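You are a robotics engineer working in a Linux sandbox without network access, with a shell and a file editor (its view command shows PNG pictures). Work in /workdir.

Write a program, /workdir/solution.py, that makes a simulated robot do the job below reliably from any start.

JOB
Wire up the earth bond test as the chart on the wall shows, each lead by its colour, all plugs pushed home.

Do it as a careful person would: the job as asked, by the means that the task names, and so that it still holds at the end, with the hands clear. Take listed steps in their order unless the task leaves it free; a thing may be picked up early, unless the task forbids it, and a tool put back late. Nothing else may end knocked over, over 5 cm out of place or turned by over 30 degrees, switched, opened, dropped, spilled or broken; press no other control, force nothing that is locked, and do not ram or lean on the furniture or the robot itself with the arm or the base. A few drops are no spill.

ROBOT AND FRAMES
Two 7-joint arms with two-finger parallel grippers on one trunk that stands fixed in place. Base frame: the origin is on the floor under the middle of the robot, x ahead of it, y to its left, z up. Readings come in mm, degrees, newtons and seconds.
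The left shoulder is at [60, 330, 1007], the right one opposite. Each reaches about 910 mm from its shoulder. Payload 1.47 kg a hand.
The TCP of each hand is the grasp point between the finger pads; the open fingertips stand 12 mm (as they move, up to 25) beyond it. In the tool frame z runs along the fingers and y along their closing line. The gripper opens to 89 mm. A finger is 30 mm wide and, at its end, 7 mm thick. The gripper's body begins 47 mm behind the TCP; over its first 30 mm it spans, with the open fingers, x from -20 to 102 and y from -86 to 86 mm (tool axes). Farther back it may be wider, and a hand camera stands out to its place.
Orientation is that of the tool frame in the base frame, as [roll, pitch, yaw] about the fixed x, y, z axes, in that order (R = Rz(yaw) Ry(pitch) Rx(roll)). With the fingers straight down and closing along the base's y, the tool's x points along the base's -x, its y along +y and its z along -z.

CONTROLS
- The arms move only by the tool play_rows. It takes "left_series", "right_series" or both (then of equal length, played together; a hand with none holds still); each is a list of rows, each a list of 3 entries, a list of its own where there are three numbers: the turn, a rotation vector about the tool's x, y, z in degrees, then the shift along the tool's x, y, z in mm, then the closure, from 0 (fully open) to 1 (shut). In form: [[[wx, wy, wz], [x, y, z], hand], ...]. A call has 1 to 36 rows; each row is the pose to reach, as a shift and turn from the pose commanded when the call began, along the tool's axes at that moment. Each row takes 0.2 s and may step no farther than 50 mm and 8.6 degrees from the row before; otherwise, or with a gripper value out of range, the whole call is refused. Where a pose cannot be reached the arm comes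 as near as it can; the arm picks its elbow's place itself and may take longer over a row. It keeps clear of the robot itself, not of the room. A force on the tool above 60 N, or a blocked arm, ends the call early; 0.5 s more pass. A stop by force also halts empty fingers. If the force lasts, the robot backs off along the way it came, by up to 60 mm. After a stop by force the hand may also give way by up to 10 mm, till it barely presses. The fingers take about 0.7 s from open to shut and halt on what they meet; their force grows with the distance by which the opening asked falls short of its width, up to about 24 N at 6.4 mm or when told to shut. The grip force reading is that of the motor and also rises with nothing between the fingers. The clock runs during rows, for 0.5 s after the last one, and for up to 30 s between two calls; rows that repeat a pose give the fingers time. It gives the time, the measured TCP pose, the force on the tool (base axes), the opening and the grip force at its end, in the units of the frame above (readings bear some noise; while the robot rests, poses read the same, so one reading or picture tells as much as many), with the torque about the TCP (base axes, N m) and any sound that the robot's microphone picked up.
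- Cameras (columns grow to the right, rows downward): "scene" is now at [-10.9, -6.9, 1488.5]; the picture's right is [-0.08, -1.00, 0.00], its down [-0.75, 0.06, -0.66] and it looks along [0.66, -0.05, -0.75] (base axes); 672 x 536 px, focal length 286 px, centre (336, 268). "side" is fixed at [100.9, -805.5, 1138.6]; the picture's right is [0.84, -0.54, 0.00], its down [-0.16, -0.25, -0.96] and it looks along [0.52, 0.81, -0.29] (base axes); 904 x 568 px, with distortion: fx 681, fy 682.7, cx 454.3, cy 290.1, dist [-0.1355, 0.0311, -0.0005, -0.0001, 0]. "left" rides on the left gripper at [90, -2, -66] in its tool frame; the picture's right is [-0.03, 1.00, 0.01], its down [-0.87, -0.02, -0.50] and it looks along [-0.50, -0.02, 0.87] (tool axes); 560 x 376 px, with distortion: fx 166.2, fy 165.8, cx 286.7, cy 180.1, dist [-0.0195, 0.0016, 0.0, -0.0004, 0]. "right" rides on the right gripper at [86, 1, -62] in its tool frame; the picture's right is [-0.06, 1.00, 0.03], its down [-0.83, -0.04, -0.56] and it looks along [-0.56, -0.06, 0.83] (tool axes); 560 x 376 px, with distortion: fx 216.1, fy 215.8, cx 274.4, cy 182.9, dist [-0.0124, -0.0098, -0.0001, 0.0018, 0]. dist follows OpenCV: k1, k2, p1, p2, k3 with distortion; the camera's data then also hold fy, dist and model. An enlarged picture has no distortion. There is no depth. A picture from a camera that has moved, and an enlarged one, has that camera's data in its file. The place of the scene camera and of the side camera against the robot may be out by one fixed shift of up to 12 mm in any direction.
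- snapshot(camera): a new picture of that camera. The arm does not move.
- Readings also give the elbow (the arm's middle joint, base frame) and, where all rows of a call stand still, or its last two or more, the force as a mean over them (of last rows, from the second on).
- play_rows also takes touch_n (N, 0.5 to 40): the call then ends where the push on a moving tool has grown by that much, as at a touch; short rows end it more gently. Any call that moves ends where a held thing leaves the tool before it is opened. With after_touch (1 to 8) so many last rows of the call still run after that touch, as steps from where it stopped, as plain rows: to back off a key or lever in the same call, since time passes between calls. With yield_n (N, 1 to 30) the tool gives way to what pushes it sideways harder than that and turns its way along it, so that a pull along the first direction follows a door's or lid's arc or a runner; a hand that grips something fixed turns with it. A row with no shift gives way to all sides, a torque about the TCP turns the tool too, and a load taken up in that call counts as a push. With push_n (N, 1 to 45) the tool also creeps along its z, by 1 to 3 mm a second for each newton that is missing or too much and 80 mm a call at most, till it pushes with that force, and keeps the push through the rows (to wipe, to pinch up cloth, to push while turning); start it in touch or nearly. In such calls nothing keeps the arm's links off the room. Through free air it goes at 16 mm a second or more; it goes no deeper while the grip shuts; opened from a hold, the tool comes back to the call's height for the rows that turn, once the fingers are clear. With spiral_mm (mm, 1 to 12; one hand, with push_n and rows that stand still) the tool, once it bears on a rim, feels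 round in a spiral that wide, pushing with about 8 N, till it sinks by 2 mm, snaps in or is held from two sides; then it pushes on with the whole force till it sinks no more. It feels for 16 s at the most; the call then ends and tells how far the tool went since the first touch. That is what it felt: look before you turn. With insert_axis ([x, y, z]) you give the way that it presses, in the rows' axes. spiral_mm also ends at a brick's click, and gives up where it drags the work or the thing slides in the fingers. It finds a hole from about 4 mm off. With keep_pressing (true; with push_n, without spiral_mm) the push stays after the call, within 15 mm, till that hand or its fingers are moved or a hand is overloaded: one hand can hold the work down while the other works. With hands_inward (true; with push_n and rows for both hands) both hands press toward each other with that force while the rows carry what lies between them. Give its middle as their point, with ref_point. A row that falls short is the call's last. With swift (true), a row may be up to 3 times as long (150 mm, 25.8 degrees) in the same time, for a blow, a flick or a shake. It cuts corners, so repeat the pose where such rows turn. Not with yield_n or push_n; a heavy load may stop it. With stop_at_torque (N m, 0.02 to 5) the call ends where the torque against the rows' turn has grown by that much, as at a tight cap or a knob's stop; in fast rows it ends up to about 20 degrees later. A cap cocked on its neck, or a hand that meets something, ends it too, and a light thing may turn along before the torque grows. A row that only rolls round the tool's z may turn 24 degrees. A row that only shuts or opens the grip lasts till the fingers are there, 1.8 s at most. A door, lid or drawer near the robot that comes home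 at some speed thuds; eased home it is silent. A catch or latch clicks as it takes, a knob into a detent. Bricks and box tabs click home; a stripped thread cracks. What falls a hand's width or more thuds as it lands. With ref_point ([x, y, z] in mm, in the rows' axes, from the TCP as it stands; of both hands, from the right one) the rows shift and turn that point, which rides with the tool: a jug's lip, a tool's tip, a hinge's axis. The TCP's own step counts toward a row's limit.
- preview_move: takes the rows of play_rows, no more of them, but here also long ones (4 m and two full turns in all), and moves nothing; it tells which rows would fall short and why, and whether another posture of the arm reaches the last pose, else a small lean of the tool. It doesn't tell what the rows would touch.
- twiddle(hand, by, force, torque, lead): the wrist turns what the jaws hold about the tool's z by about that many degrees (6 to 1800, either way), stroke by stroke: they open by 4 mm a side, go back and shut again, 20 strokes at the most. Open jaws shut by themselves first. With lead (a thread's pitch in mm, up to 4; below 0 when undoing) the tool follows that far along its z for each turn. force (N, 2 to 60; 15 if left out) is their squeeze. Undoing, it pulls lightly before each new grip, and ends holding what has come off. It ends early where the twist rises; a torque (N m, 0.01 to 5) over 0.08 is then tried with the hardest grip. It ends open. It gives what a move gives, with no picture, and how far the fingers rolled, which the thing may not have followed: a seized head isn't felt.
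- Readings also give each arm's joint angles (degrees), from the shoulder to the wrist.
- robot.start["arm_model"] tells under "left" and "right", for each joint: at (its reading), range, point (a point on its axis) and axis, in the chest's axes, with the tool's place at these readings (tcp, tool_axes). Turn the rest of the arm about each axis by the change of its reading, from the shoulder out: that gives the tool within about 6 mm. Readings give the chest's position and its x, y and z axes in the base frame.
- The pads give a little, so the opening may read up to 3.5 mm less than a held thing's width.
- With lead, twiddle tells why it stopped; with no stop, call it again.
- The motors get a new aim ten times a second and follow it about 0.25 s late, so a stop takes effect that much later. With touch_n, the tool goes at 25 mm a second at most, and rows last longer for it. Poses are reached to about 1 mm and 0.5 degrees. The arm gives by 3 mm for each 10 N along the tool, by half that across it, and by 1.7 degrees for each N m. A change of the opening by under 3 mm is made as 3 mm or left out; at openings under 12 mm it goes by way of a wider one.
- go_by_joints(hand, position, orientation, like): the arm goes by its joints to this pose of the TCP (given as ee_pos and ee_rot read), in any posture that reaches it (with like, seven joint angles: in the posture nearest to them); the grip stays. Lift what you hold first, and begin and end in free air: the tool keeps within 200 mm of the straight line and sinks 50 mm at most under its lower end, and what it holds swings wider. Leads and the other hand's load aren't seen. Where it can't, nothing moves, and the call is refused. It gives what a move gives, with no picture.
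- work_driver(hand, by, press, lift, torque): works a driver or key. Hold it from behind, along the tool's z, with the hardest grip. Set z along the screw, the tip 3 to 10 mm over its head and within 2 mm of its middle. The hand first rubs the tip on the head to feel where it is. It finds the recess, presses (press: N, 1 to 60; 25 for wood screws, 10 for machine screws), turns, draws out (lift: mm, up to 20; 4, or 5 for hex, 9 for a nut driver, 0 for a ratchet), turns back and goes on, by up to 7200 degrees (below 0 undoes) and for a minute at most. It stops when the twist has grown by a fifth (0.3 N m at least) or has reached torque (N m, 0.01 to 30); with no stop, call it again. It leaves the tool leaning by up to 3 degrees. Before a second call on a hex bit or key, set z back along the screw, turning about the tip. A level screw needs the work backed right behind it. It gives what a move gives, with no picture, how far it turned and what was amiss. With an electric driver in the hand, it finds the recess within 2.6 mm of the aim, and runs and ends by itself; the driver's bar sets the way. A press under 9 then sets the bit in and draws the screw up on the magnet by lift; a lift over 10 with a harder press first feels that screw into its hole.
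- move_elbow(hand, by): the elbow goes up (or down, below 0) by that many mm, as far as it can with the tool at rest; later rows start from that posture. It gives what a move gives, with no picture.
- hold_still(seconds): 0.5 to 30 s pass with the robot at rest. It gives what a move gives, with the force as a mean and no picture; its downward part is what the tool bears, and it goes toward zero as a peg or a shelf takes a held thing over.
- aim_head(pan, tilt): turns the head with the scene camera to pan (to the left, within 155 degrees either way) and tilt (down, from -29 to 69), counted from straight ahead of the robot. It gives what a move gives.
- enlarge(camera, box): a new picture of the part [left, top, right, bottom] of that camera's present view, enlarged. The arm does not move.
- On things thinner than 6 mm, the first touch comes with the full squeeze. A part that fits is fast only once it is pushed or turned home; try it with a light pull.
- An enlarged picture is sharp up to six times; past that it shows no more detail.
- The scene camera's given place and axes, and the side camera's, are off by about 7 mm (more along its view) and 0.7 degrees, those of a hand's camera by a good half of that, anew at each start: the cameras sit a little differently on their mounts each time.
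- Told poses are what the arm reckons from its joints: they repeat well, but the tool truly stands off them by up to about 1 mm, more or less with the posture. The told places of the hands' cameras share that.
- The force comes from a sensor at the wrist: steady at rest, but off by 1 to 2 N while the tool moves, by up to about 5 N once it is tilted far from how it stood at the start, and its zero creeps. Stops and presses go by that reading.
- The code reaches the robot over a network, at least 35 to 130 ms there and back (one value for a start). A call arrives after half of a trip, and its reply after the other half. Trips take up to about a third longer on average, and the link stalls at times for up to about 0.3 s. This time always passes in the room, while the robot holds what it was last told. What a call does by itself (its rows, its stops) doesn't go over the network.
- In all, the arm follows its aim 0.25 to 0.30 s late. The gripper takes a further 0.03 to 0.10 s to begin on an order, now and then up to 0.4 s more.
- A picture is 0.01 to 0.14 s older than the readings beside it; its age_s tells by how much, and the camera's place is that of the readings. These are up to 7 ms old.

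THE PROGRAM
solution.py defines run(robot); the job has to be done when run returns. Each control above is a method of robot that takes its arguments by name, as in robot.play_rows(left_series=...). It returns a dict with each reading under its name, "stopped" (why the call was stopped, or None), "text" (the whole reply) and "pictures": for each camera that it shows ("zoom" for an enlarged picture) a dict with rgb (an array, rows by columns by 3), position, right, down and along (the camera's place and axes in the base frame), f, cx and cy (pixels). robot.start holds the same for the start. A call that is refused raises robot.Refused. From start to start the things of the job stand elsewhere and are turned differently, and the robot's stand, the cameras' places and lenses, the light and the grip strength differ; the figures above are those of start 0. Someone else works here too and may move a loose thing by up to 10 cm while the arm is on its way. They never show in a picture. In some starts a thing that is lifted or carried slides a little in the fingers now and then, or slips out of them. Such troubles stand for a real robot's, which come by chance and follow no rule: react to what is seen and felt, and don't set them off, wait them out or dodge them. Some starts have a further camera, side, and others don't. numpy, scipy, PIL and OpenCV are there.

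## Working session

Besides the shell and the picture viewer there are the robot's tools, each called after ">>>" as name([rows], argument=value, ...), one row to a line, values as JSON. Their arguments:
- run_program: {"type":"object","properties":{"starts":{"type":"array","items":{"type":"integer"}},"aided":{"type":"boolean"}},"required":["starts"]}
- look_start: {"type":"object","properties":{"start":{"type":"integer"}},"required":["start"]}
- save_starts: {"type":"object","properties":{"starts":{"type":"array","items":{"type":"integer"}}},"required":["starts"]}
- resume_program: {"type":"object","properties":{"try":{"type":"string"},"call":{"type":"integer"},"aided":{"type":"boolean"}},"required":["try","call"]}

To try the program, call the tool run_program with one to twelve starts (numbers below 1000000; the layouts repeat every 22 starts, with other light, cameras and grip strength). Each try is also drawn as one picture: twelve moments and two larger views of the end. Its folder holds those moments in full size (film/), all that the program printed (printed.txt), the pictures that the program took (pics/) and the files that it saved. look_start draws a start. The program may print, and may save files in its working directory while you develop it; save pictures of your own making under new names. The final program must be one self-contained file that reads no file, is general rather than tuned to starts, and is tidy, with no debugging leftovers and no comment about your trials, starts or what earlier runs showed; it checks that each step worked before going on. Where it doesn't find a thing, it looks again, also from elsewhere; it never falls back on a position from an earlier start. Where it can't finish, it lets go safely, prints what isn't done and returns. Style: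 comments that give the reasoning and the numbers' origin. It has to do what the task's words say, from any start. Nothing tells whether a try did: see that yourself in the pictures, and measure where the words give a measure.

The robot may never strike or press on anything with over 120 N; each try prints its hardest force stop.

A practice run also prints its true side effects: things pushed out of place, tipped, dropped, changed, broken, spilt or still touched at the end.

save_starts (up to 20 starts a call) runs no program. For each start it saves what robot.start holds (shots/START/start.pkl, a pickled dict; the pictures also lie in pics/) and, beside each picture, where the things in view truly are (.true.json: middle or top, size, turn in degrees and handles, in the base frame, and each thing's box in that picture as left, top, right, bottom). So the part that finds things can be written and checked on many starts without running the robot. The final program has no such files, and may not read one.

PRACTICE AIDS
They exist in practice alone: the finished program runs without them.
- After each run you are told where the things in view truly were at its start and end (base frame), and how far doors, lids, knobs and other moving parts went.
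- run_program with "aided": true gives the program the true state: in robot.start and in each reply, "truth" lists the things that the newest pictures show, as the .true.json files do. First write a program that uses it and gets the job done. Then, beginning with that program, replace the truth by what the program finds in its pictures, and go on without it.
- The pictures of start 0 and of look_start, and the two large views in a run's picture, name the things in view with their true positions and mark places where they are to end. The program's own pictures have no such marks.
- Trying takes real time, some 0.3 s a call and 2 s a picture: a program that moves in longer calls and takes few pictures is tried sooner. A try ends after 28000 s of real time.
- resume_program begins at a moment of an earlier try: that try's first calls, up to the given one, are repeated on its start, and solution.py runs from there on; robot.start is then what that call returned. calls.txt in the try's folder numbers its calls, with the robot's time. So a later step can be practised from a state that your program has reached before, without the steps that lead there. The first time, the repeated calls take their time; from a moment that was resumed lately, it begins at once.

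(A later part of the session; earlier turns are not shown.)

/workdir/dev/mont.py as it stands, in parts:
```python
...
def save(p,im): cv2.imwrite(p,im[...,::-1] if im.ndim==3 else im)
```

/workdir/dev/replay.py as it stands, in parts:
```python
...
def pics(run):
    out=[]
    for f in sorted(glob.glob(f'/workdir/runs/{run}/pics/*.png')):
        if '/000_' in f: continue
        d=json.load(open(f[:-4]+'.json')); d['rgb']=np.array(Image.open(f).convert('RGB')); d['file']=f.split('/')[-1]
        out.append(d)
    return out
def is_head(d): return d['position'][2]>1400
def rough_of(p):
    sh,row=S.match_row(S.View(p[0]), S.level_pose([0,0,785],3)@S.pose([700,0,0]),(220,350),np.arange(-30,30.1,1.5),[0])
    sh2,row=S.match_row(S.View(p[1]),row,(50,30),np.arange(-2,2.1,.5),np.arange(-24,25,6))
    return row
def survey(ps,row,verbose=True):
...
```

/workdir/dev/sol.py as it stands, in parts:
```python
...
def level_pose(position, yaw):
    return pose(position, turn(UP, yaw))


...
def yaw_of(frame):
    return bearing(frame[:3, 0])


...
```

```bash
cd /workdir; ls; ls src dev; wc -l src/*.py; md5sum solution.py; cat runs/031_start2219/printed.txt | head -40
```

```text
__pycache__
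dev
exp
pics
runs
shots
solution.py
src
src_v1
src_v2
src_v3
start0
view
dev:
brief.py
build.sh
conf_sol.pkl
conf_sol_v2.pkl
ed.py
first.pkl
ins_stats.py
lastpics.py
lib.py
maps.py
mont.py
pitch.pkl
replay.py
replay_all.py
resume.sh
rows.pkl
show.py
sol.py
sol_v2.py
solution_v3.py
t_avg.py
t_black.py
t_c2.py
t_cmp.py
t_conf.py
t_depth2.py
t_depth3.py
t_depth4.py
t_dir.py
t_look.py
t_map.py
t_ord.py
t_ord2.py
t_pitch.py
t_plan.py
t_reach.py
t_resid.py
t_row.py
t_seat.py
tail_both.py
tail_dbg.py
tail_fault.py
tail_look.py
tail_park.py
tail_snag.py
tail_x.py
x.sh
x_head.py

src:
00_head.py
05_constants.py
10_geometry.py
20_kinematics.py
25_hand.py
30_view.py
35_colour.py
40_sockets.py
45_chart.py
50_map.py
55_stereo.py
60_arm.py
65_calibrate.py
70_plan.py
80_skills.py
90_job.py
   24 src/00_head.py
   29 src/05_constants.py
   88 src/10_geometry.py
   79 src/20_kinematics.py
   35 src/25_hand.py
   58 src/30_view.py
   21 src/35_colour.py
  112 src/40_sockets.py
   28 src/45_chart.py
  221 src/50_map.py
  148 src/55_stereo.py
  143 src/60_arm.py
   72 src/65_calibrate.py
  269 src/70_plan.py
  177 src/80_skills.py
  304 src/90_job.py
 1808 total
51e7f6cfbc76d9102136e5407334e2aa  solution.py
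Trying again: the black plug isn't where it was seen.
Trying again: the black plug isn't where it was seen.
Trying again: the black plug isn't where it was seen.
Trying again: the black plug isn't where it was seen.
Trying again: the yellow plug isn't where it was seen.
Trying again: the yellow plug isn't where it was seen.
Trying again: the yellow plug isn't where it was seen.
Trying again: the black plug isn't where it was seen.
Trying again: the yellow plug isn't where it was seen.
Trying again: the red plug isn't where it was seen.
Trying again: the red plug isn't where it was seen.
Trying again: the red plug isn't where it was seen.
Trying again: the yellow plug isn't where it was seen.
Trying again: the red plug isn't where it was seen.
Trying again: the fingers shut to 0.0 mm.
Trying again: the fingers shut to 0.0 mm.
Trying again: the black plug isn't where it was seen.
Trying again: the black plug isn't where it was seen.
Trying again: the black plug isn't where it was seen.
Trying again: the green plug isn't where it was seen.
Trying again: the green plug isn't where it was seen.
Trying again: the black plug isn't where it was seen.
Trying again: the black plug isn't where it was seen.
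Trying again: the black plug isn't where it was seen.
Trying again: the red plug isn't where it was seen.
Trying again: the red plug isn't where it was seen.
Trying again: the fingers shut to 0.0 mm.
Trying again: the fingers shut to 0.0 mm.
Trying again: the fingers shut to 0.0 mm.
Trying again: the fingers shut to 0.0 mm.
Trying again: the fingers shut to 0.0 mm.
Trying again: the fingers shut to 0.0 mm.
Trying again: the black plug isn't where it was seen.
Trying again: the black plug isn't where it was seen.
Trying again: the green plug isn't where it was seen.
Trying again: the green plug isn't where it was seen.
Trying again: the red plug isn't where it was seen.
Trying again: the black plug isn't where it was seen.
Trying again: the green plug isn't where it was seen.
Trying again: the blue plug isn't where it was seen.
```

```bash
cd /workdir; cat src/65_calibrate.py; cat dev/replay.py
```

```text
# ---------------------------------------------------------------- finding the work

def locate_row(head):
    """A first fix of the sockets from the head, which takes them to be about at a bench's height."""
    for pan, tilt in ((3, 48), (25, 42), (-20, 42), (3, 30)):
        head.aim(pan, tilt)
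        share, row = match_row(head.whole, level_pose([0, 0, 785], pan) @ pose([700, 0, 0]), (220, 350),
                               np.arange(-30, 30.1, 1.5), [0])
        if share > 0.45:
            share, row = match_row(head.look(apply(row, grid([0], [-290, 290], [0]))), row, (50, 30),
                                   np.arange(-2, 2.1, 0.5), np.arange(-24, 25, 6))
            if share > 0.6:
                return row
    raise Trouble("the sockets weren't found")


def look_at_chart(head, row):
    for pan, tilt in ((3, 48), (8, 30), (-8, 36)):
        head.aim(pan, tilt)
        wiring = read_chart(head.look(apply(row, grid([WALL], [-330, 330], [60, 330]))), row)
        if wiring:
            return wiring
    raise Trouble("the chart couldn't be read")


# The tool's place in the row's frame, then its yaw, lean and roll, for the left arm. The camera's
# mounting error can only be told from the sockets' place if the hand turns about all three axes.
SURVEY_POSES = (((-85, 170, 70), 25, 10, 0), ((-110, 120, 85), 10, 15, 25), ((-105, 60, 85), 5, 35, 0),
                ((-95, -10, 75), 40, 10, 0), ((-110, -20, 85), 10, 15, -25), ((-75, -40, 60), 0, 8, 0),
                ((-75, -160, 60), 0, 8, 0), ((-75, 80, 60), 0, 8, 0), ((-75, 190, 60), 0, 8, 0))


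def survey_by_hand(arm, row):
    """Measure the sockets, and the camera's mounting, from several sides."""
    side = arm.outward
    for across in (100, 0, 200):
        arm.travel(row @ hand_pose([-160, side * across, TRAVEL_HEIGHT], side * 10, 15))
        view = arm.look(apply(row, grid([0], side * np.array([-180, 280]), [-40, 40])))
        share, closer = match_row(view, row, (45, 35), np.arange(-3, 3.1, 0.5), np.arange(-30, 31, 3))
        arm.survey = Survey(closer)
        if share > 0.3 and arm.survey.add(view, 6) >= 4:
            break
    else:
        raise Trouble(f"the {arm.name} hand didn't find the sockets")
    arm.survey.adjust()
    for (x, y, z), yaw, lean, roll in SURVEY_POSES:
        goal = arm.survey.row @ hand_pose([x, side * y, z], side * yaw, lean, side * roll)
        if arm.kinematics.posture(goal, arm.joints[6]) is not None and arm.move(goal, rest=2):
            middle = y - x * np.tan(np.radians(yaw)) + z * np.tan(np.radians(roll))
            view = arm.look(apply(arm.survey.row, grid([0], side * (middle + np.array([-130, 130])), [-20, 20])))
            if arm.survey.add(view, 10):
                arm.survey.adjust()
    arm.move(arm.survey.row @ hand_pose([-120, side * 190, TRAVEL_HEIGHT], side * 10))
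    # The arm itself stands up to about 1 mm off its told poses; only more than that means a wrong fit.
    misses = norm(arm.survey.misses(), axis=1)
    if len(misses) < 15 or np.median(misses) > 1.2:
        raise Trouble(f"the {arm.name} hand couldn't measure the sockets")


def calibrate_head(head, rough, row):
    """Find the head camera's mounting error from the sockets, whose place a hand has measured."""
    head.aim(bearing(row[:3, 3]) / 2, 50)
    survey = Survey(rough)
    for middle in (-140, 140):
        view = head.look(apply(rough, grid([0], [middle - 160, middle + 160], [0])))
        survey.add(view, 8)
    survey.row = row
    if survey.sightings:
        survey.adjust(mount=(6, 0.6), row=(0.01, 0.001))
    head.survey = survey


import sys,glob,json,numpy as np
from PIL import Image
import sol as S
def pics(run):
    out=[]
    for f in sorted(glob.glob(f'/workdir/runs/{run}/pics/*.png')):
        if '/000_' in f: continue
        d=json.load(open(f[:-4]+'.json')); d['rgb']=np.array(Image.open(f).convert('RGB')); d['file']=f.split('/')[-1]
        out.append(d)
    return out
def is_head(d): return d['position'][2]>1400
def rough_of(p):
    sh,row=S.match_row(S.View(p[0]), S.level_pose([0,0,785],3)@S.pose([700,0,0]),(220,350),np.arange(-30,30.1,1.5),[0])
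    sh2,row=S.match_row(S.View(p[1]),row,(50,30),np.arange(-2,2.1,.5),np.arange(-24,25,6))
    return row
def survey(ps,row,verbose=True):
    v=S.View(ps[0])
    share,closer=S.match_row(v,row,(45,35),np.arange(-3,3.1,.5),np.arange(-30,31,3))
    s=S.Survey(closer); n=s.add(v,6); s.adjust()
    if verbose: print(ps[0]['file'],'share %.2f'%share,n,closer[:3,3].round(1),s.row[:3,3].round(1))
    for d in ps[1:]:
        n=s.add(S.View(d,s.correction),10)
        if n: s.adjust()
        if verbose: print(' ',d['file'],n,s.sightings[-1][1] if n else '',s.row[:3,3].round(1),s.correction.round(2))
    m=np.linalg.norm(s.misses(),axis=1)
    if verbose: print(' N',len(m),'median',np.median(m).round(2),'max',m.max().round(2))
    return s
if __name__=='__main__':
    P=pics(sys.argv[1]); row=rough_of(P); print(row[:3,3],S.yaw_of(row))
    groups=[];cur=[]
    for d in P:
        if is_head(d):
            if cur: groups.append(cur); cur=[]
        else: cur.append(d)
    for g in groups:
        if len(g)<8: break
        survey(g[:10],row)
        if len(g)>10: survey(g[10:],row)
```

```bash
cd /workdir; cat src/90_job.py
```

```text
# ---------------------------------------------------------------- the job

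class Job:
    """Works in rounds: look at the whole bench, then plug in one plug or lay one where it can be taken."""

    ROUNDS = 60         # ten plugs, with ample room for detours and second tries
    REPUSHES = 3        # for each socket

    def __init__(self, robot):
        self.setbacks = (Trouble, robot.Refused)
        self.head = Head(robot)
        self.arms = [Arm(robot, "left"), Arm(robot, "right")]
        self.row, self.wiring = None, {}
        self.seated = {}                # socket: colour
        self.confirmed = set()          # sockets whose plug was seen to be home in the last check
        self.ends = {}                  # colour: where its left and right plug were last seen
        self.failures = []              # places where a try went wrong
        self.repushed = []              # sockets whose plug was pushed again
        self.detours = {colour: [] for colour in COLOURS}

    def park(self):
        for arm in self.arms:
            arm.park()

    def prepare(self):
        """Read the chart, measure the sockets and calibrate the three cameras on them."""
        rough = locate_row(self.head)
        self.wiring = look_at_chart(self.head, rough)
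        for arm in self.arms:
            survey_by_hand(arm, rough)
            arm.park()
        rows = [arm.survey.row for arm in self.arms]
        if norm(rows[0][:3, 3] - rows[1][:3, 3]) > RING_RADIUS:
            raise Trouble("the hands don't agree on where the sockets are")
        row = level_pose(np.mean(rows, axis=0)[:3, 3], np.mean([yaw_of(row) for row in rows]))
        calibrate_head(self.head, rough, row)
        self.row = row

    def planner(self, handled=None):
        """A planner that keeps clear of all seated plugs but the one to be handled."""
        return Planner(self.row, self.arms, set(self.seated) - {handled}, self.failures)

    def open_sockets(self, colour):
        return [socket for socket in self.wiring[colour] if socket not in self.seated]

    def seats(self, *colours):
        """The frames of the filled sockets: all, or those of the given colours."""
        return [self.head.survey.socket(socket) for socket, colour in self.seated.items()
                if colour in (colours or COLOURS)]

    def overview(self):
        """The head's map of the whole bench."""
        halves = [grid([BENCH_FRONT, 120], [-60 * side, BENCH_SIDE * side], [-SOCKET_HEIGHT]) for side in (1, -1)]
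        return BenchMap([self.head.look(apply(self.row, half)) for half in halves], self.row,
                        (BENCH_FRONT - 15, -BENCH_SIDE), (170, BENCH_SIDE), 1, self.seats())

    def close_up(self, arm, tool, region, step):
        """A hand's map of what lies round the region's points."""
        arm.travel(tool)
        arm.move(gap=20, rest=1)
        corners = within(self.row, region)[:, :2]
        fingertips = apply(arm.tool, grid([FINGER_HALF], [-20, 20], [FINGER_TIP]))
        return BenchMap([arm.look(region)], self.row, corners.min(axis=0) - 20, corners.max(axis=0) + 20,
                        step, self.seats(), fingertips)

    def sweep(self):
        """Maps of the bench's thirds from the hands, for what the head can't see."""
        for across in (0, 310, -310):
            tool = self.row @ hand_pose([-90, across, 250], 0, 5)
            region = apply(self.row, grid([BENCH_FRONT, 60], [across - 190, across + 190], [-SOCKET_HEIGHT]))
            arm = self.planner().nearest_first(tool[:3, 3])[0]
            if arm.kinematics.posture(tool) is not None:
                bench = self.close_up(arm, tool, region, 1)
                arm.park()
                yield bench

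    def failures_at(self, plug):
        return sum(norm(plug.course - failure, axis=1).min() < 12 for failure in self.failures)

    def loose_plugs(self, bench):
        """The plugs that are still wanted, by colour, without those that have failed time and again."""
        plugs = {}
        for colour in filter(self.open_sockets, COLOURS):
            found = [plug for plug in bench.plugs(colour) if self.failures_at(plug) < 4]
            found.sort(key=lambda plug: 0.1 * self.failures_at(plug) - plug.quality)
            found = found[:len(self.open_sockets(colour))]
            plugs[colour] = self.left_to_right(*found) if len(found) == 2 else found
        return plugs

    def find_plugs(self, far):
        """A map and the loose plugs in it. Where none shows from anywhere, the cables lead to them."""
        for bench in itertools.chain([far], self.sweep()):
            plugs = self.loose_plugs(bench)
            if any(plugs.values()):
                return bench, plugs
        self.failures.clear()
        return far, {colour: [far.far_end(colour, seat) for seat in self.seats(colour)] for colour in plugs}

    def left_to_right(self, one, other):
        """A lead's two plugs in the order of their sockets, such that the loop won't be twisted.

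        The ends may lie crossed, so the way that the cable curls counts for more than where they are.
        Plugged leads come to hide that, so the answer stands while one of the two stays in place.
        """
        aside = (within(one.frame, other.middle)[1] - within(other.frame, one.middle)[1]) / 2
        ends = [other, one] if other.curl - one.curl + 90 * np.tanh(aside / 30) > 0 else [one, other]
        if any(norm(plug.middle - place) < 6 for plug, place in zip(ends[::-1], self.ends.get(one.colour, ()))):
            ends.reverse()
        self.ends[one.colour] = [plug.middle for plug in ends]
        return ends

    def choose(self, far, plugs):
        """The next plug and its target."""
        options = []
        for rank, colour in enumerate(lead_order(far, plugs, self.wiring, self.row)):
            sockets = self.open_sockets(colour)
            for plug in plugs[colour]:
                other = next((other for other in plugs[colour] if other is not plug), None)
                cost = 0.4 * self.failures_at(plug) ** 2
                if len(sockets) == 1:
                    # A lead that is begun is finished first: till then it lies across the others.
                    tether = apply(self.seats(colour)[0], PLUG_AXIS[-1])
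                    options.append((cost - 2, plug, Target(sockets[0], tether, tethered=True)))
                elif other is None:
                    socket = min(sockets, key=lambda i: norm(self.head.survey.socket(i)[:3, 3] - plug.middle))
                    options.append((cost + rank + 0.5, plug, Target(socket)))
                else:
                    right = plug is plugs[colour][1]
                    socket = sockets[right]
                    # That end goes first which needn't pass over the other one.
                    room = (within(self.row, other.middle)[1] - SOCKET_OFFSETS[socket]) * (1 if right else -1)
                    cost += rank + np.clip((150 - room) / 300, 0, 0.9)
                    options.append((cost, plug, Target(socket, apply(other.frame, PLUG_AXIS[-1]))))
        if not options:
            raise Trouble("no loose plug was found")
        return min(options, key=lambda option: option[0])[1:]

    def inspect(self, arm, plug, far, others):
        """Look at a plug from above. Gives it anew, and its holds with what is in their way."""
        region = (plug.course[:26, None] + grid([-45, 45], [-45, 45], [0])).reshape(-1, 3)
        for _, tool in itertools.islice(self.planner().viewpoints([arm], plug.course[6]), 2):
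            near = self.close_up(arm, tool, region, 0.5)
            seen = plug if plug.hidden else confirm(plug, far, near)
            if seen:
                break
        else:
            raise Trouble(f"the {plug.colour} plug isn't where it was seen")
        course, sure = follow_height(seen, far, near)
        pins = [apply(other.frame, grid(range(PIN), [-1, 0, 1], [-1, 1])) for other in others]
        around = np.vstack([carve(seen, course, [far, near]), *pins])
        holds = possible_holds(seen, course, sure, far.frame[2, 3])
        for hold in holds:
            hold.clutter = clutter(hold, around)
        return seen, holds

    def step(self, far):
        """Plug in one plug, or lay one where it can be taken better."""
        bench, plugs = self.find_plugs(far)
        plug, target = self.choose(bench, plugs)
        others = [other for group in plugs.values() for other in group if other is not plug]
        planner = self.planner()

        @functools.cache
        def spots():
            free = free_spots(far, self.row, plug, target)
            return list(itertools.islice((spot for spot in free if planner.handy(spot, target.socket)), 24)) or free

        place, detours = plug.course[0], self.detours[plug.colour]
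        try:
            # A first plan only picks the arm; the close look may show a way where the head saw none.
            holds = possible_holds(plug, plug.course, np.ones(len(plug.course)), bench.frame[2, 3])
            arm = planner.nearest_first(plug.middle)[0]
            with contextlib.suppress(Trouble):
                arm = planner.plan(self.arms, plug, holds, target, spots, detours).arm
            seen, holds = self.inspect(arm, plug, bench, others)
            plan = planner.plan([arm], seen, holds, target, spots, detours)
            place = plan.hold.frame[:3, 3]
            with self.letting_go(plan, target.socket):
                raised_by = pick(plan)
                carry(plan)
                if plan.plugging:
                    plug_in(plan, arm.survey.socket(target.socket), raised_by)
                    self.seated[target.socket] = plug.colour
                    detours.clear()
                else:
                    detours.append(plan.hold)
        except self.setbacks:
            self.failures.append(place)
            raise

    def push_again(self, socket, colour):
        """Feel for a doubtful plug and push it; if that didn't help before, it is begun anew.

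        One that was drawn out by only a few millimetres doesn't snap again, so the next look decides.
        """
        self.repushed.append(socket)
        plan = self.planner(handled=socket).behind(socket)
        self.park()
        with self.letting_go(plan, socket):
            hover(plan)
            self.seated.pop(socket, None)
            push_from_behind(plan, plan.arm.survey.socket(socket), must_snap=self.repushed.count(socket) == 2)
            self.seated[socket] = colour

    @contextlib.contextmanager
    def letting_go(self, plan, socket):
        """However the work on a plug ends, the hand is then empty and above the bench."""
        try:
            yield
        finally:
            if plan.arm.closure == 1 and plan.arm.gap > 0.5 and socket not in self.seated:
                self.put_down(plan)
            self.withdraw(plan.arm)

    def put_down(self, plan):
        """Lower what is held on to the bench where it is, though not right at the panel."""
        arm, planner = plan.arm, self.planner()
        x, y, z = within(self.row, arm.tool[:3, 3])
        if x > -85 and abs(y) < INSTRUMENTS[1][1] and z > 5:
            arm.move(planner.at(arm.tool, x=-85), touch=SNAG)
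        above_axis = plan.approach[-1][2, 3] - plan.hold.frame[2, 3]
        arm.move(planner.at(arm.tool, z=above_axis + PLUG_WIDTH / 2 - SOCKET_HEIGHT + 2), touch=SNAG)

    def withdraw(self, arm):
        """Let go and rise straight out of the leads, then on and a little back to where joint moves are safe."""
        planner = self.planner()
        if arm.closure == 1:
            arm.move(gap=max(arm.gap + 10, 20))
        for height, back in ((45, 0), (90, 0), (TRAVEL_HEIGHT, 40)):
            x, _, z = within(self.row, arm.tool[:3, 3])
            if z < height:
                # A twisted cable can wedge its plug between the fingers, so above the leads they open wide.
                wide = (gap for gap in (80, 60, 40) if z > 40 and planner.clear([arm.tool], gap))
                arm.ease_to(planner.at(arm.tool, x - back, height), gap=next(wide, None))

    def check_seats(self, far):
        """Compare the sockets with the record. Gives one whose plug is in but not known to be home."""
        for colour, sockets in self.wiring.items():
            for socket in sockets:
                sureness = sticks_in(far, colour, self.head.survey.socket(socket))
                if socket not in self.seated:
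                    if sureness > 1 and self.repushed.count(socket) < self.REPUSHES:
                        return socket, colour
                elif sureness < 0.5 and len(far.plugs(colour)) > len(self.open_sockets(colour)):
                    print(f"The {colour} plug has come out of socket {SOCKET_NAMES[socket]}.")
                    del self.seated[socket]
        return None

    def check_depths(self):
        """Look down on all plugs from close by, as a pull on a cable may have drawn one out. Gives such a one."""
        for group in np.split(np.arange(len(SOCKET_OFFSETS)), [3, 8]):      # the three instruments
            across = SOCKET_OFFSETS[group]
            region = apply(self.row, grid([-60, 30], [across.min() - 25, across.max() + 25], [0]))
            planner, middle = self.planner(), region.mean(axis=0)
            arm, tool = next(planner.viewpoints(planner.nearest_first(middle), middle))
            near = self.close_up(arm, tool, region, 0.5)
            arm.park()
            depths = {socket: seat_depth(near, colour, arm.survey.socket(socket))
                      for socket, colour in self.seated.items() if socket in group}
            # A view can shift all its plugs alike by over a millimetre; between them it is good to half of one.
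            # A plug that looks only a little short of its neighbours gets one more push to make sure.
            usual = sorted(depths.values())[len(depths) // 2]
            for socket, depth in depths.items():
                if depth > max(usual, 0) - 1.7 and (depth > usual - 0.9 or socket in self.repushed):
                    self.confirmed.add(socket)
                elif self.repushed.count(socket) < self.REPUSHES:
                    return socket, self.seated[socket]
        return None

    def work(self):
        for _ in range(self.ROUNDS):
            self.confirmed.clear()
            try:
                self.park()
                if self.row is None:
                    self.prepare()
                far = self.overview()
                doubtful = self.check_seats(far)
                if doubtful is None and any(map(self.open_sockets, COLOURS)):
                    self.step(far)
                    continue
                doubtful = doubtful or self.check_depths()
                if doubtful is None:
                    return
                self.push_again(*doubtful)
            except self.setbacks as trouble:
                print(f"Trying again: {trouble}.")
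        with contextlib.suppress(*self.setbacks):
            self.park()

    def undone(self):
        if not self.wiring:
            return ["all five leads"]
        return [f"{colour} in {SOCKET_NAMES[socket]}" + " (in, but not seen to be home)" * (socket in self.seated)
                for colour, sockets in self.wiring.items() for socket in sockets if socket not in self.confirmed]


def run(robot):
    job = Job(robot)
    job.work()
    if job.undone():
        print("Not done:", "; ".join(job.undone()))
    else:
        print("All five leads are plugged in as the chart shows.")
```

```bash
cd /workdir; cat src/40_sockets.py src/30_view.py; cd dev; python3 replay.py 031_start2219; ls ../runs/031_start2219/pics | head -70
```

```text
# ---------------------------------------------------------------- sockets and chart

def match_row(view, guess, reach, yaws, heights):
    """Search round a guess for the row's pattern of rings on a dark panel.

    Gives the share of the pattern that matched and the row's frame: x into the sockets, y along the row.
    """
    step = 2.5
    ahead = np.arange(-reach[0], reach[0] + 1, step)
    count = int(reach[1] / step)
    border = int((SOCKET_OFFSETS[0] + 25) / step)
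    across = np.arange(-count - border, count + border + 1) * step
    contrasts = log_colour(RING_RGB) - log_colour(PANEL_RGB)
    best = (-np.inf, guess)
    for yaw, height in itertools.product(yaws, heights):
        frame = guess @ level_pose([0, 0, height], yaw)
        points = apply(frame, grid(ahead, across, [0])).reshape(len(ahead), -1, 3)
        image, seen = log_colour(view.sample(points)), view.shows(points)
        score = 0
        for (offset, contrast), side in itertools.product(zip(SOCKET_OFFSETS, contrasts), (-1, 1)):
            # 5 mm from a socket's middle is on its ring, 20 mm is on the bare panel.
            ring, panel = (np.arange(2 * count + 1) + border + int((offset + side * d) / step)
                           for d in (5, 20))
            gain = norm(contrast) - norm(image[:, ring] - image[:, panel] - contrast, axis=-1)
            score = score + np.clip(gain, -0.2, 0.6) * seen[:, ring] * seen[:, panel]
        i, j = np.unravel_index(score.argmax(), score.shape)
        share = score[i, j] / (2 * 0.6 * len(SOCKET_OFFSETS))
        if share > best[0]:
            best = (share, frame @ pose([ahead[i], across[border + j], 0]))
    return best


def find_ring(view, socket, reach):
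    """Pixel of the middle of the ring within reach mm of a socket's frame, or None if it's hidden.

    Each ring has a light rim, so whatever its colour, brightness falls outward at its edge.
    """
    angles = np.linspace(0, 2 * np.pi, 48, endpoint=False)
    spokes = np.column_stack([np.zeros_like(angles), np.cos(angles), np.sin(angles)])
    if not view.shows(apply(socket, spokes * (RING_RADIUS + 2))).all():
        return None
    brightness = log_colour(view.rgb.max(axis=2))
    coarseness = max(1, view.pixel_size(socket[:3, 3]) / 0.5)
    shifts = np.arange(-reach, reach + 0.1, 0.5)
    middles = grid([0], shifts, shifts)
    inner, outer = (view.sample(apply(socket, middles[:, None] + spokes * (RING_RADIUS + d)), brightness)
                    for d in (-0.6 * coarseness, 1.2 * coarseness))
    middle = middles[np.clip(inner - outer, -0.3, 0.3).sum(axis=1).argmax()]

    radii = RING_RADIUS + np.arange(-2, 2.01, 0.1)
    profiles = view.sample(apply(socket, middle + spokes[:, None] * radii[:, None]), brightness)
    fall = -ndimage.gaussian_filter1d(np.exp(profiles), 2.5 * coarseness, axis=1, order=1) / 0.1
    edges, clear = radii[fall.argmax(axis=1)], fall.max(axis=1) > 0.08 * np.exp(profiles[:, -1])
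    # The radius as a short Fourier series: its first terms are the shift of the middle, the second
    # let the ring look oval while the panel's depth is still uncertain.
    terms = np.column_stack([np.cos(angles), np.sin(angles), np.ones_like(angles),
                             np.cos(2 * angles), np.sin(2 * angles)])
    good = clear
    for tolerance in (1.0, 0.6, 0.4):
        fit = np.linalg.lstsq(terms[good], edges[good], rcond=None)[0]
        good = clear & (np.abs(terms @ fit - edges) < tolerance * coarseness)
    if good.mean() < 0.85 or abs(fit[2] - RING_RADIUS) > 1.3:
        return None
    return view.project(apply(socket, middle + [0, fit[0], fit[1]]))


class Survey:
    """The sockets and one camera's mounting error, fitted together to all rings that it has seen.

    Each hand has its own, so that its arm's small errors are the same in looking as in plugging.
    """

    def __init__(self, row):
        self.row = row
        self.correction = np.zeros(6)
        self.deviations = np.zeros((len(SOCKET_OFFSETS), 3))
        self.sightings = []

    def socket(self, index):
        return self.row @ pose(self.deviations[index] + [0, SOCKET_OFFSETS[index], 0])

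    def add(self, view, reach):
        """Note the rings in a view and give their number."""
        rings = {i: find_ring(view, self.socket(i), reach) for i in range(len(SOCKET_OFFSETS))}
        rings = {i: pixel for i, pixel in rings.items() if pixel is not None}
        if rings:
            self.sightings.append((view, list(rings), np.array(list(rings.values()))))
        return len(rings)

    def misses(self):
        """How far each ring was seen from where it is reckoned to be, in mm."""
        misses = []
        for view, indices, pixels in self.sightings:
            view.correct(self.correction)
            places = np.array([self.socket(i)[:3, 3] for i in indices])
            misses.append((view.project(places) - pixels) * within(view.frame, places)[:, 2:] / view.focal)
        return np.vstack(misses)

    def adjust(self, mount=(4, 0.4), row=(100, 20)):
        """Least squares; mount and row say how far each may plausibly be off (mm, degrees)."""
        prior = np.r_[self.row[:3, 3], yaw_of(self.row), np.zeros(6 + self.deviations.size)]
        spread = np.r_[[row[0]] * 3, row[1], np.repeat(mount, 3), np.full(self.deviations.size, 0.4)]

        def residuals(steps):
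            values = prior + steps * spread
            self.row = level_pose(values[:3], values[3])
            self.correction, self.deviations = values[4:10], values[10:].reshape(-1, 3)
            return np.r_[self.misses().ravel() / 0.2, steps]

        residuals(least_squares(residuals, np.zeros(len(prior)), loss="soft_l1", f_scale=2).x)


# ---------------------------------------------------------------- pictures

class View:
    """An undistorted picture with its camera.

    The correction is the camera's mounting error: a shift (mm) and a turn (degrees) in its own axes.
    """

    def __init__(self, picture, correction=np.zeros(6)):
        self.rgb = np.asarray(picture["rgb"], np.float32)
        self.focal = picture["f"]
        self.centre = np.array([picture["cx"], picture["cy"]]) - 0.5     # as an array index
        self.size = np.array(self.rgb.shape[1::-1])
        self.told = pose(picture["position"],
                         np.column_stack([picture["right"], picture["down"], picture["along"]]))
        self.correct(correction)

    def correct(self, correction):
        self.frame = self.told @ pose(correction[:3], turn_matrix(correction[3:]))
        self.eye = self.frame[:3, 3]

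    def project(self, points):
        local = within(self.frame, points)
        return local[..., :2] / np.maximum(local[..., 2:], 1) * self.focal + self.centre

    def shows(self, points, margin=0):
        pixels = self.project(points)
        return np.all((pixels >= margin) & (pixels <= self.size - 1 - margin), axis=-1)

    def pixel_size(self, point):
        """Millimetres a pixel at that point."""
        return within(self.frame, point)[2] / self.focal

    def at(self, pixels, image=None):
        """Values of the picture, or of an image made from it, at a 2-D array of pixels."""
        pixels = pixels.astype(np.float32)
        return cv2.remap(self.rgb if image is None else image, pixels[..., 0], pixels[..., 1],
                         cv2.INTER_LINEAR, borderMode=cv2.BORDER_REPLICATE)

    def sample(self, points, image=None):
        return self.at(self.project(points), image)


def log_colour(rgb):
    """Differences of these don't change with a camera's gain or cast; the offset damps dark grain."""
    return np.log(np.asarray(rgb, np.float32) + 12)


def disc(diameter):
    size = int(round(diameter)) | 1
    return cv2.getStructuringElement(cv2.MORPH_ELLIPSE, (size, size))


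def opened(mask, diameter):
    """The parts of a mask that are at least that many pixels thick."""
    return cv2.morphologyEx(mask.astype(np.uint8), cv2.MORPH_OPEN, disc(diameter)) > 0


[600.43334262 -78.31841127 797.        ] -3.999999999999999
011_zoom.png share 0.79 7 [595.6 -75.5 773. ] [595.2 -75.1 780.5]
  014_zoom.png 3 [0, 1, 2] [597.9 -70.5 782. ] [ 4.57 -0.29  2.   -0.57  0.01 -0.05]
  016_zoom.png 2 [0, 1] [598.5 -71.6 787.1] [ 3.71  2.37 -1.25 -0.76  0.01 -0.11]
  018_zoom.png 5 [2, 3, 4, 5, 6] [599.2 -71.7 787. ] [ 2.96  2.22 -1.36 -0.9   0.14 -0.04]
  021_zoom.png 4 [3, 4, 5, 6] [598.8 -71.2 787. ] [ 3.46  2.38 -1.27 -0.81  0.13 -0.06]
  023_zoom.png 4 [5, 6, 7, 8] [598.7 -71.2 787.2] [ 3.69  2.53 -1.37 -0.82  0.1  -0.02]
  025_zoom.png 4 [3, 5, 6, 7] [598.4 -70.6 787.3] [ 4.39  3.18 -1.64 -0.69  0.08  0.05]
  028_zoom.png 3 [6, 8, 9] [598.3 -70.5 787.3] [ 4.76  3.33 -1.59 -0.67  0.04  0.09]
  030_zoom.png 2 [3, 4] [598.3 -70.5 787.4] [ 4.79  3.41 -1.62 -0.64  0.03  0.09]
  032_zoom.png 2 [0, 1] [598.3 -70.5 787.4] [ 4.79  3.52 -1.64 -0.62  0.04  0.08]
 N 36 median 0.15 max 0.39
037_zoom.png share 0.87 8 [598.6 -68.2 776. ] [596.2 -71.7 781.7]
  040_zoom.png 4 [7, 8, 9, 10] [599.  -74.2 784.9] [-0.79 -0.02  0.34 -0.77 -0.14  0.22]
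  042_zoom.png 3 [8, 9, 10] [598.2 -70.6 787. ] [ 1.39 -0.94 -2.05 -1.    0.05  0.1 ]
  044_zoom.png 5 [4, 5, 6, 7, 8] [598.1 -70.5 787.4] [ 1.41 -1.54 -2.63 -1.1   0.03  0.26]
  047_zoom.png 5 [4, 5, 6, 7, 8] [599.  -71.  787.4] [ 1.24 -1.32 -2.08 -1.09  0.02  0.44]
  049_zoom.png 4 [3, 4, 5, 6] [599.1 -70.9 787.1] [ 1.44 -1.52 -1.77 -1.09  0.    0.44]
  051_zoom.png 4 [3, 4, 5, 7] [598.6 -71.6 787.4] [ 0.7  -0.69 -2.05 -0.99  0.01  0.33]
  054_zoom.png 2 [1, 4] [598.6 -71.6 787.5] [ 0.63 -0.63 -2.05 -0.99  0.01  0.32]
  056_zoom.png 4 [4, 6, 7, 9] [598.6 -71.7 787.5] [ 0.6  -0.52 -2.13 -0.97  0.    0.32]
  058_zoom.png 3 [8, 9, 10] [598.6 -71.8 787.4] [ 0.66 -0.3  -2.2  -0.92 -0.03  0.34]
 N 42 median 0.2 max 0.62
000_left.json
000_left.png
000_right.json
000_right.png
000_scene.json
000_scene.png
000_side.json
000_side.png
005_scene.json
005_scene.png
006_zoom.json
006_zoom.png
008_scene.json
008_scene.png
009_zoom.json
009_zoom.png
011_zoom.json
011_zoom.png
014_zoom.json
014_zoom.png
016_zoom.json
016_zoom.png
018_zoom.json
018_zoom.png
021_zoom.json
021_zoom.png
023_zoom.json
023_zoom.png
025_zoom.json
025_zoom.png
028_zoom.json
028_zoom.png
030_zoom.json
030_zoom.png
032_zoom.json
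032_zoom.png
037_zoom.json
037_zoom.png
040_zoom.json
040_zoom.png
042_zoom.json
042_zoom.png
044_zoom.json
044_zoom.png
047_zoom.json
047_zoom.png
049_zoom.json
049_zoom.png
051_zoom.json
051_zoom.png
054_zoom.json
054_zoom.png
056_zoom.json
056_zoom.png
058_zoom.json
058_zoom.png
063_scene.json
063_scene.png
064_zoom.json
064_zoom.png
065_zoom.json
065_zoom.png
066_zoom.json
066_zoom.png
067_zoom.json
067_zoom.png
071_zoom.json
071_zoom.png
074_zoom.json
074_zoom.png
```

```bash
cd /workdir; cat src/60_arm.py src/00_head.py src/05_constants.py; ls runs/031_start2219; head -5 runs/031_start2219/calls.txt | cut -c1-200
```

```text
# ---------------------------------------------------------------- moving and looking

LIGHT_TOUCH, SNAG = 3, 8        # N: above the sensor's wander while moving; a third of what unplugs a lead


class Trouble(Exception):
    """A step didn't work; the message says which."""


class Camera:
    """A camera with what it has learnt of the sockets and of its own mounting."""

    def __init__(self, robot, name):
        self.robot, self.name = robot, name
        self.whole = View(robot.start["pictures"][name])
        self.survey = Survey(np.eye(4))

    def look(self, points):
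        """An enlarged view, free of distortion, that just holds the points."""
        self.whole.correct(self.survey.correction)
        pixels = np.clip(self.whole.project(points), 0, self.whole.size)
        low, high = pixels.min(axis=0), pixels.max(axis=0)
        size = self.whole.size * max(1 / 6, *((high - low) / self.whole.size))
        corner = np.clip((low + high - size) / 2, 0, self.whole.size - size)
        reply = self.robot.enlarge(camera=self.name, box=[int(edge) for edge in np.r_[corner, corner + size]])
        return View(reply["pictures"]["zoom"], self.survey.correction)


class Head(Camera):
    def __init__(self, robot):
        super().__init__(robot, "scene")

    def aim(self, pan, tilt):
        self.robot.aim_head(pan=float(pan), tilt=float(tilt))
        self.whole = View(self.robot.snapshot(camera="scene")["pictures"]["scene"])


class Arm(Camera):
    """One arm with its hand's camera, moved by poses in the base frame."""

    def __init__(self, robot, side):
        super().__init__(robot, side)
        self.kinematics = Kinematics(robot.start, side)
        self.outward = self.kinematics.outward
        self.mount = None
        self.note(robot.start)
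        self.aim, self.closure = self.tool, 0.0
        self.free_force = self.force        # what the sensor reads in free air
        self.parked = False
        self.hindered = False               # something has stopped the empty hand and may still hold it

    def note(self, reply):
        side = self.name
        self.tool = pose(reply[side + "_ee_pos"],
                         Rotation.from_euler("xyz", reply[side + "_ee_rot"], degrees=True).as_matrix())
        self.gap = reply[side + "_finger_gap"]
        self.force = np.array(reply[side + "_force"])
        self.torque = np.array(reply[side + "_wrist_torque"])
        self.joints = np.array(reply[side + "_joint angles"])
        self.heard = " ".join(line for line in reply["text"].splitlines() if line.startswith("heard"))
        if self.mount is None:
            self.mount = inv(self.tool) @ self.whole.told
        self.whole.told = self.tool @ self.mount

    def move(self, *goals, gap=None, speed=200, rest=0, touch=None):
        """Go straight through the goals (mm/s), then rest that many rows. False if a force ended it."""
        if gap is not None:
            self.closure = 1 - gap / FULL_GAP
        poses = interpolate(self.aim, goals or [self.aim], 0.2 * speed, 7.5)
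        poses += poses[-1:] * rest
        for first in range(0, len(poses), 36):
            part = poses[first:first + 36]
            steps = [inv(self.aim) @ goal for goal in part]
            arguments = {self.name + "_series": [[turn_vector(step[:3, :3]).tolist(), step[:3, 3].tolist(),
                                                  self.closure] for step in steps]}
            if touch:
                arguments["touch_n"] = touch
            reply = self.robot.play_rows(**arguments)
            self.note(reply)
            self.aim, self.parked = part[-1], False
            if reply["stopped"]:
                self.aim = self.tool
                return False
        return True

    def settle(self, goal):
        """In free air: take out what is left between the measured pose and the goal."""
        self.aim = self.tool
        self.move(goal, speed=30, rest=2)

    def ease_to(self, goal, gap=None):
        """Move the empty hand slowly, feeling for a lead that clings to it.

        A taut loop holds on to a finger by friction, and its plugs jam rather than come out. So the
        hand gives way to the pull, narrows its fingers and goes on from there.
        """
        self.aim, self.hindered = self.tool, True       # the last move may have fallen short of its aim
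        for _ in range(8):
            arrived = self.move(goal, gap=gap, touch=SNAG)
            pull, start = self.force - self.free_force, self.tool
            if norm(pull) > 2 * LIGHT_TOUCH:
                # Unloading reads as a touch too, so the arm's spring is let off first.
                self.move(shifted(start, 4 * unit(pull)), gap=20, speed=20, rest=2)
                self.move(shifted(start, 20 * unit(pull)), touch=LIGHT_TOUCH)
                goal = shifted(goal, (self.tool - start)[:3, 3] * [1, 1, 0])
            elif arrived:
                self.hindered = False
                return
        raise Trouble(f"the {self.name} hand is caught")

    def travel(self, goal, posture=None):
        """Go by the joints to a pose well above the bench."""
        posture = self.kinematics.posture(goal) if posture is None else posture
        if posture is None:
            raise Trouble(f"the {self.name} arm can't reach")
        go = functools.partial(
            self.robot.go_by_joints, hand=self.name, position=goal[:3, 3].tolist(), like=posture.tolist(),
            orientation=Rotation.from_matrix(goal[:3, :3]).as_euler("xyz", degrees=True).tolist())
        try:
            reply = go()
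        except self.robot.Refused:
            # From higher up and nearer the goal, the joints have more room to swing.
            halfway = (self.tool[:3, 3] + goal[:3, 3]) / 2
            self.move(shifted(self.tool, 60 * UP), pose(halfway + 60 * UP, self.tool[:3, :3]))
            reply = go()
        self.note(reply)
        self.aim, self.parked = self.tool, False
        if reply["stopped"] or norm(self.tool[:3, 3] - goal[:3, 3]) > 10:
            self.hindered = True
            raise Trouble(f"the {self.name} arm was stopped on its way")
        self.free_force = self.force

    def park(self):
        """Out to the side: clear of the bench, the other arm and the head's view."""
        place = [330, 560 * self.outward, 1060]
        if self.hindered:       # joint moves are fast and feel little, so the way is felt out instead
            self.ease_to(pose([*self.tool[:2, 3], place[2]], self.tool[:3, :3]))
            self.ease_to(pose(place, self.tool[:3, :3]), gap=FULL_GAP)
        if not self.parked:
            self.travel(hand_pose(place, 55 * self.outward))
            self.parked = True


"""Wire up the earth bond test: five leads, by colour, into the sockets that the wall chart shows.

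The head finds the row of sockets and reads the chart. Each hand then measures the sockets, which also
calibrates the cameras. After that the work goes in rounds, each from a fresh look at the whole bench,
so a lead that has slipped or been moved is simply found again. A round takes one plug from above and
pushes it in until it snaps; a plug that lies awkwardly is first laid on a free spot. At the end the
hands look at how deep every plug sits.

Lengths are in mm and angles in degrees. Frames and poses are 4 x 4 matrices in the robot's base frame,
unless something else is said.
"""

import contextlib
import functools
import itertools
from dataclasses import dataclass, replace

import cv2
import numpy as np
from numpy.linalg import inv, norm
from scipy import ndimage
from scipy.optimize import least_squares, minimize
from scipy.spatial.transform import Rotation

COLOURS = ("green", "red", "black", "yellow", "blue")

# The eleven sockets lie in one level row. Offsets (mm, to the left of socket 3), the rings' radius
# and their colours were measured in hand-camera pictures; the row's place is found at each start.
SOCKET_NAMES = ("E", "+", "-", "1", "2", "3", "4", "5", "HI", "LO", "mA")
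SOCKET_OFFSETS = np.array([245, 205, 165, 80, 40, 0, -40, -80, -165, -205, -245.0])
RING_RADIUS = 11.2
PANEL_RGB, WHITE_RGB = (62, 76, 80), (185, 188, 182)
RING_RGB = np.array([(50, 135, 70), (165, 55, 70), (52, 52, 52), *[WHITE_RGB] * 5,
                     (205, 160, 65), (55, 105, 165), WHITE_RGB])

# The furniture in the row's frame (x into the sockets, y to the left, z up, origin at socket 3), as
# measured in rectified pictures. Boxes are given by two corners.
SOCKET_HEIGHT = 43
BENCH_FRONT, BENCH_SIDE, WALL = -305, 500, 200
INSTRUMENTS = ((0, -286, -SOCKET_HEIGHT), (115, 286, 47))
OBSTACLES = np.array([INSTRUMENTS,
                      ((30, -265, 0), (95, 265, 75)),             # knobs and the specimen on top
                      ((WALL, -900, -99), (400, 900, 900)),
                      ((-400, 520, -99), (WALL, 900, 130)),       # things on the neighbouring benches
                      ((-400, -900, -99), (WALL, -520, 130))], float)
# Joint moves may sink by 50 mm; from this height of the tool the fingers still clear the instruments.
TRAVEL_HEIGHT = 160

# A plug's frame has its origin where the pin leaves the square body, and x along the pin (mm).
PIN, BODY, BOOT, PLUG_WIDTH = 14, 30, 10, 12
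CABLE_WIDTH, CABLE_LENGTH = 4, 340


calls.txt
film
film.png
pics
printed.txt
solution.py
1 4.7 s go_by_joints
2 9.6 s go_by_joints
3 10.8 s aim_head
4 10.8 s snapshot
5 12.8 s enlarge
```

```bash
cd /workdir/dev; cat > t_head.py <<'EOF'
import sys,glob,numpy as np,pickle,os
import sol as S, replay as R
from multiprocessing import Pool
def one(run):
    P=R.pics(run); rough=R.rough_of(P)
    # first hand group
    i=0
    while R.is_head(P[i]): i+=1
    j=i
    while not R.is_head(P[j]): j+=1
    g=P[i:j]
    left=[d for k,d in enumerate(g) if k<len(g)//2]; right=g[len(g)//2:]
    if len(g)!=20:
        return run,None
    a=R.survey(left,rough,False); b=R.survey(right,rough,False)
    rows=[a.row,b.row]
    row=S.level_pose(np.mean(rows,axis=0)[:3,3],np.mean([S.yaw_of(r) for r in rows]))
    return run,dict(rough=rough,row=row,files=[d['file'] for d in P[j:j+5]])
if __name__=='__main__':
    runs=[os.path.basename(d) for r in sys.argv[1:] for d in sorted(glob.glob(f'/workdir/runs/{r}_start*'))]
    with Pool(4) as p: res=dict(p.map(one,runs))
    pickle.dump(res,open('head.pkl','wb'))
EOF
sed -i 's/^def pics(run):/def pics(run,limit=None):/; s/    for f in sorted(glob.glob(f.\/workdir\/runs\/{run}\/pics\/\*.png.)):/    for f in sorted(glob.glob(f"\/workdir\/runs\/{run}\/pics\/*.png"))[:limit]:/' replay.py; sed -i 's/P=R.pics(run)/P=R.pics(run,40)/' t_head.py; head -8 replay.py; nproc; time python3 t_head.py 024 025 030 031
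```

```text
import sys,glob,json,numpy as np
from PIL import Image
import sol as S
def pics(run,limit=None):
    out=[]
    for f in sorted(glob.glob(f"/workdir/runs/{run}/pics/*.png"))[:limit]:
        if '/000_' in f: continue
        d=json.load(open(f[:-4]+'.json')); d['rgb']=np.array(Image.open(f).convert('RGB')); d['file']=f.split('/')[-1]
2
real	3m25.728s
user	6m44.405s
sys	0m1.655s
```

```bash
cd /workdir; python3 -c "
from PIL import Image
ims=[Image.open(f'runs/031_start2219/pics/{n}_zoom.png') for n in ('064','065','066','067')]
w,h=ims[0].size;print(w,h)
m=Image.new('RGB',(2*w,2*h))
for i,im in enumerate(ims): m.paste(im,((i%2)*w,(i//2)*h))
m.save('view/h2219.png')"
```

```text
672 536
```

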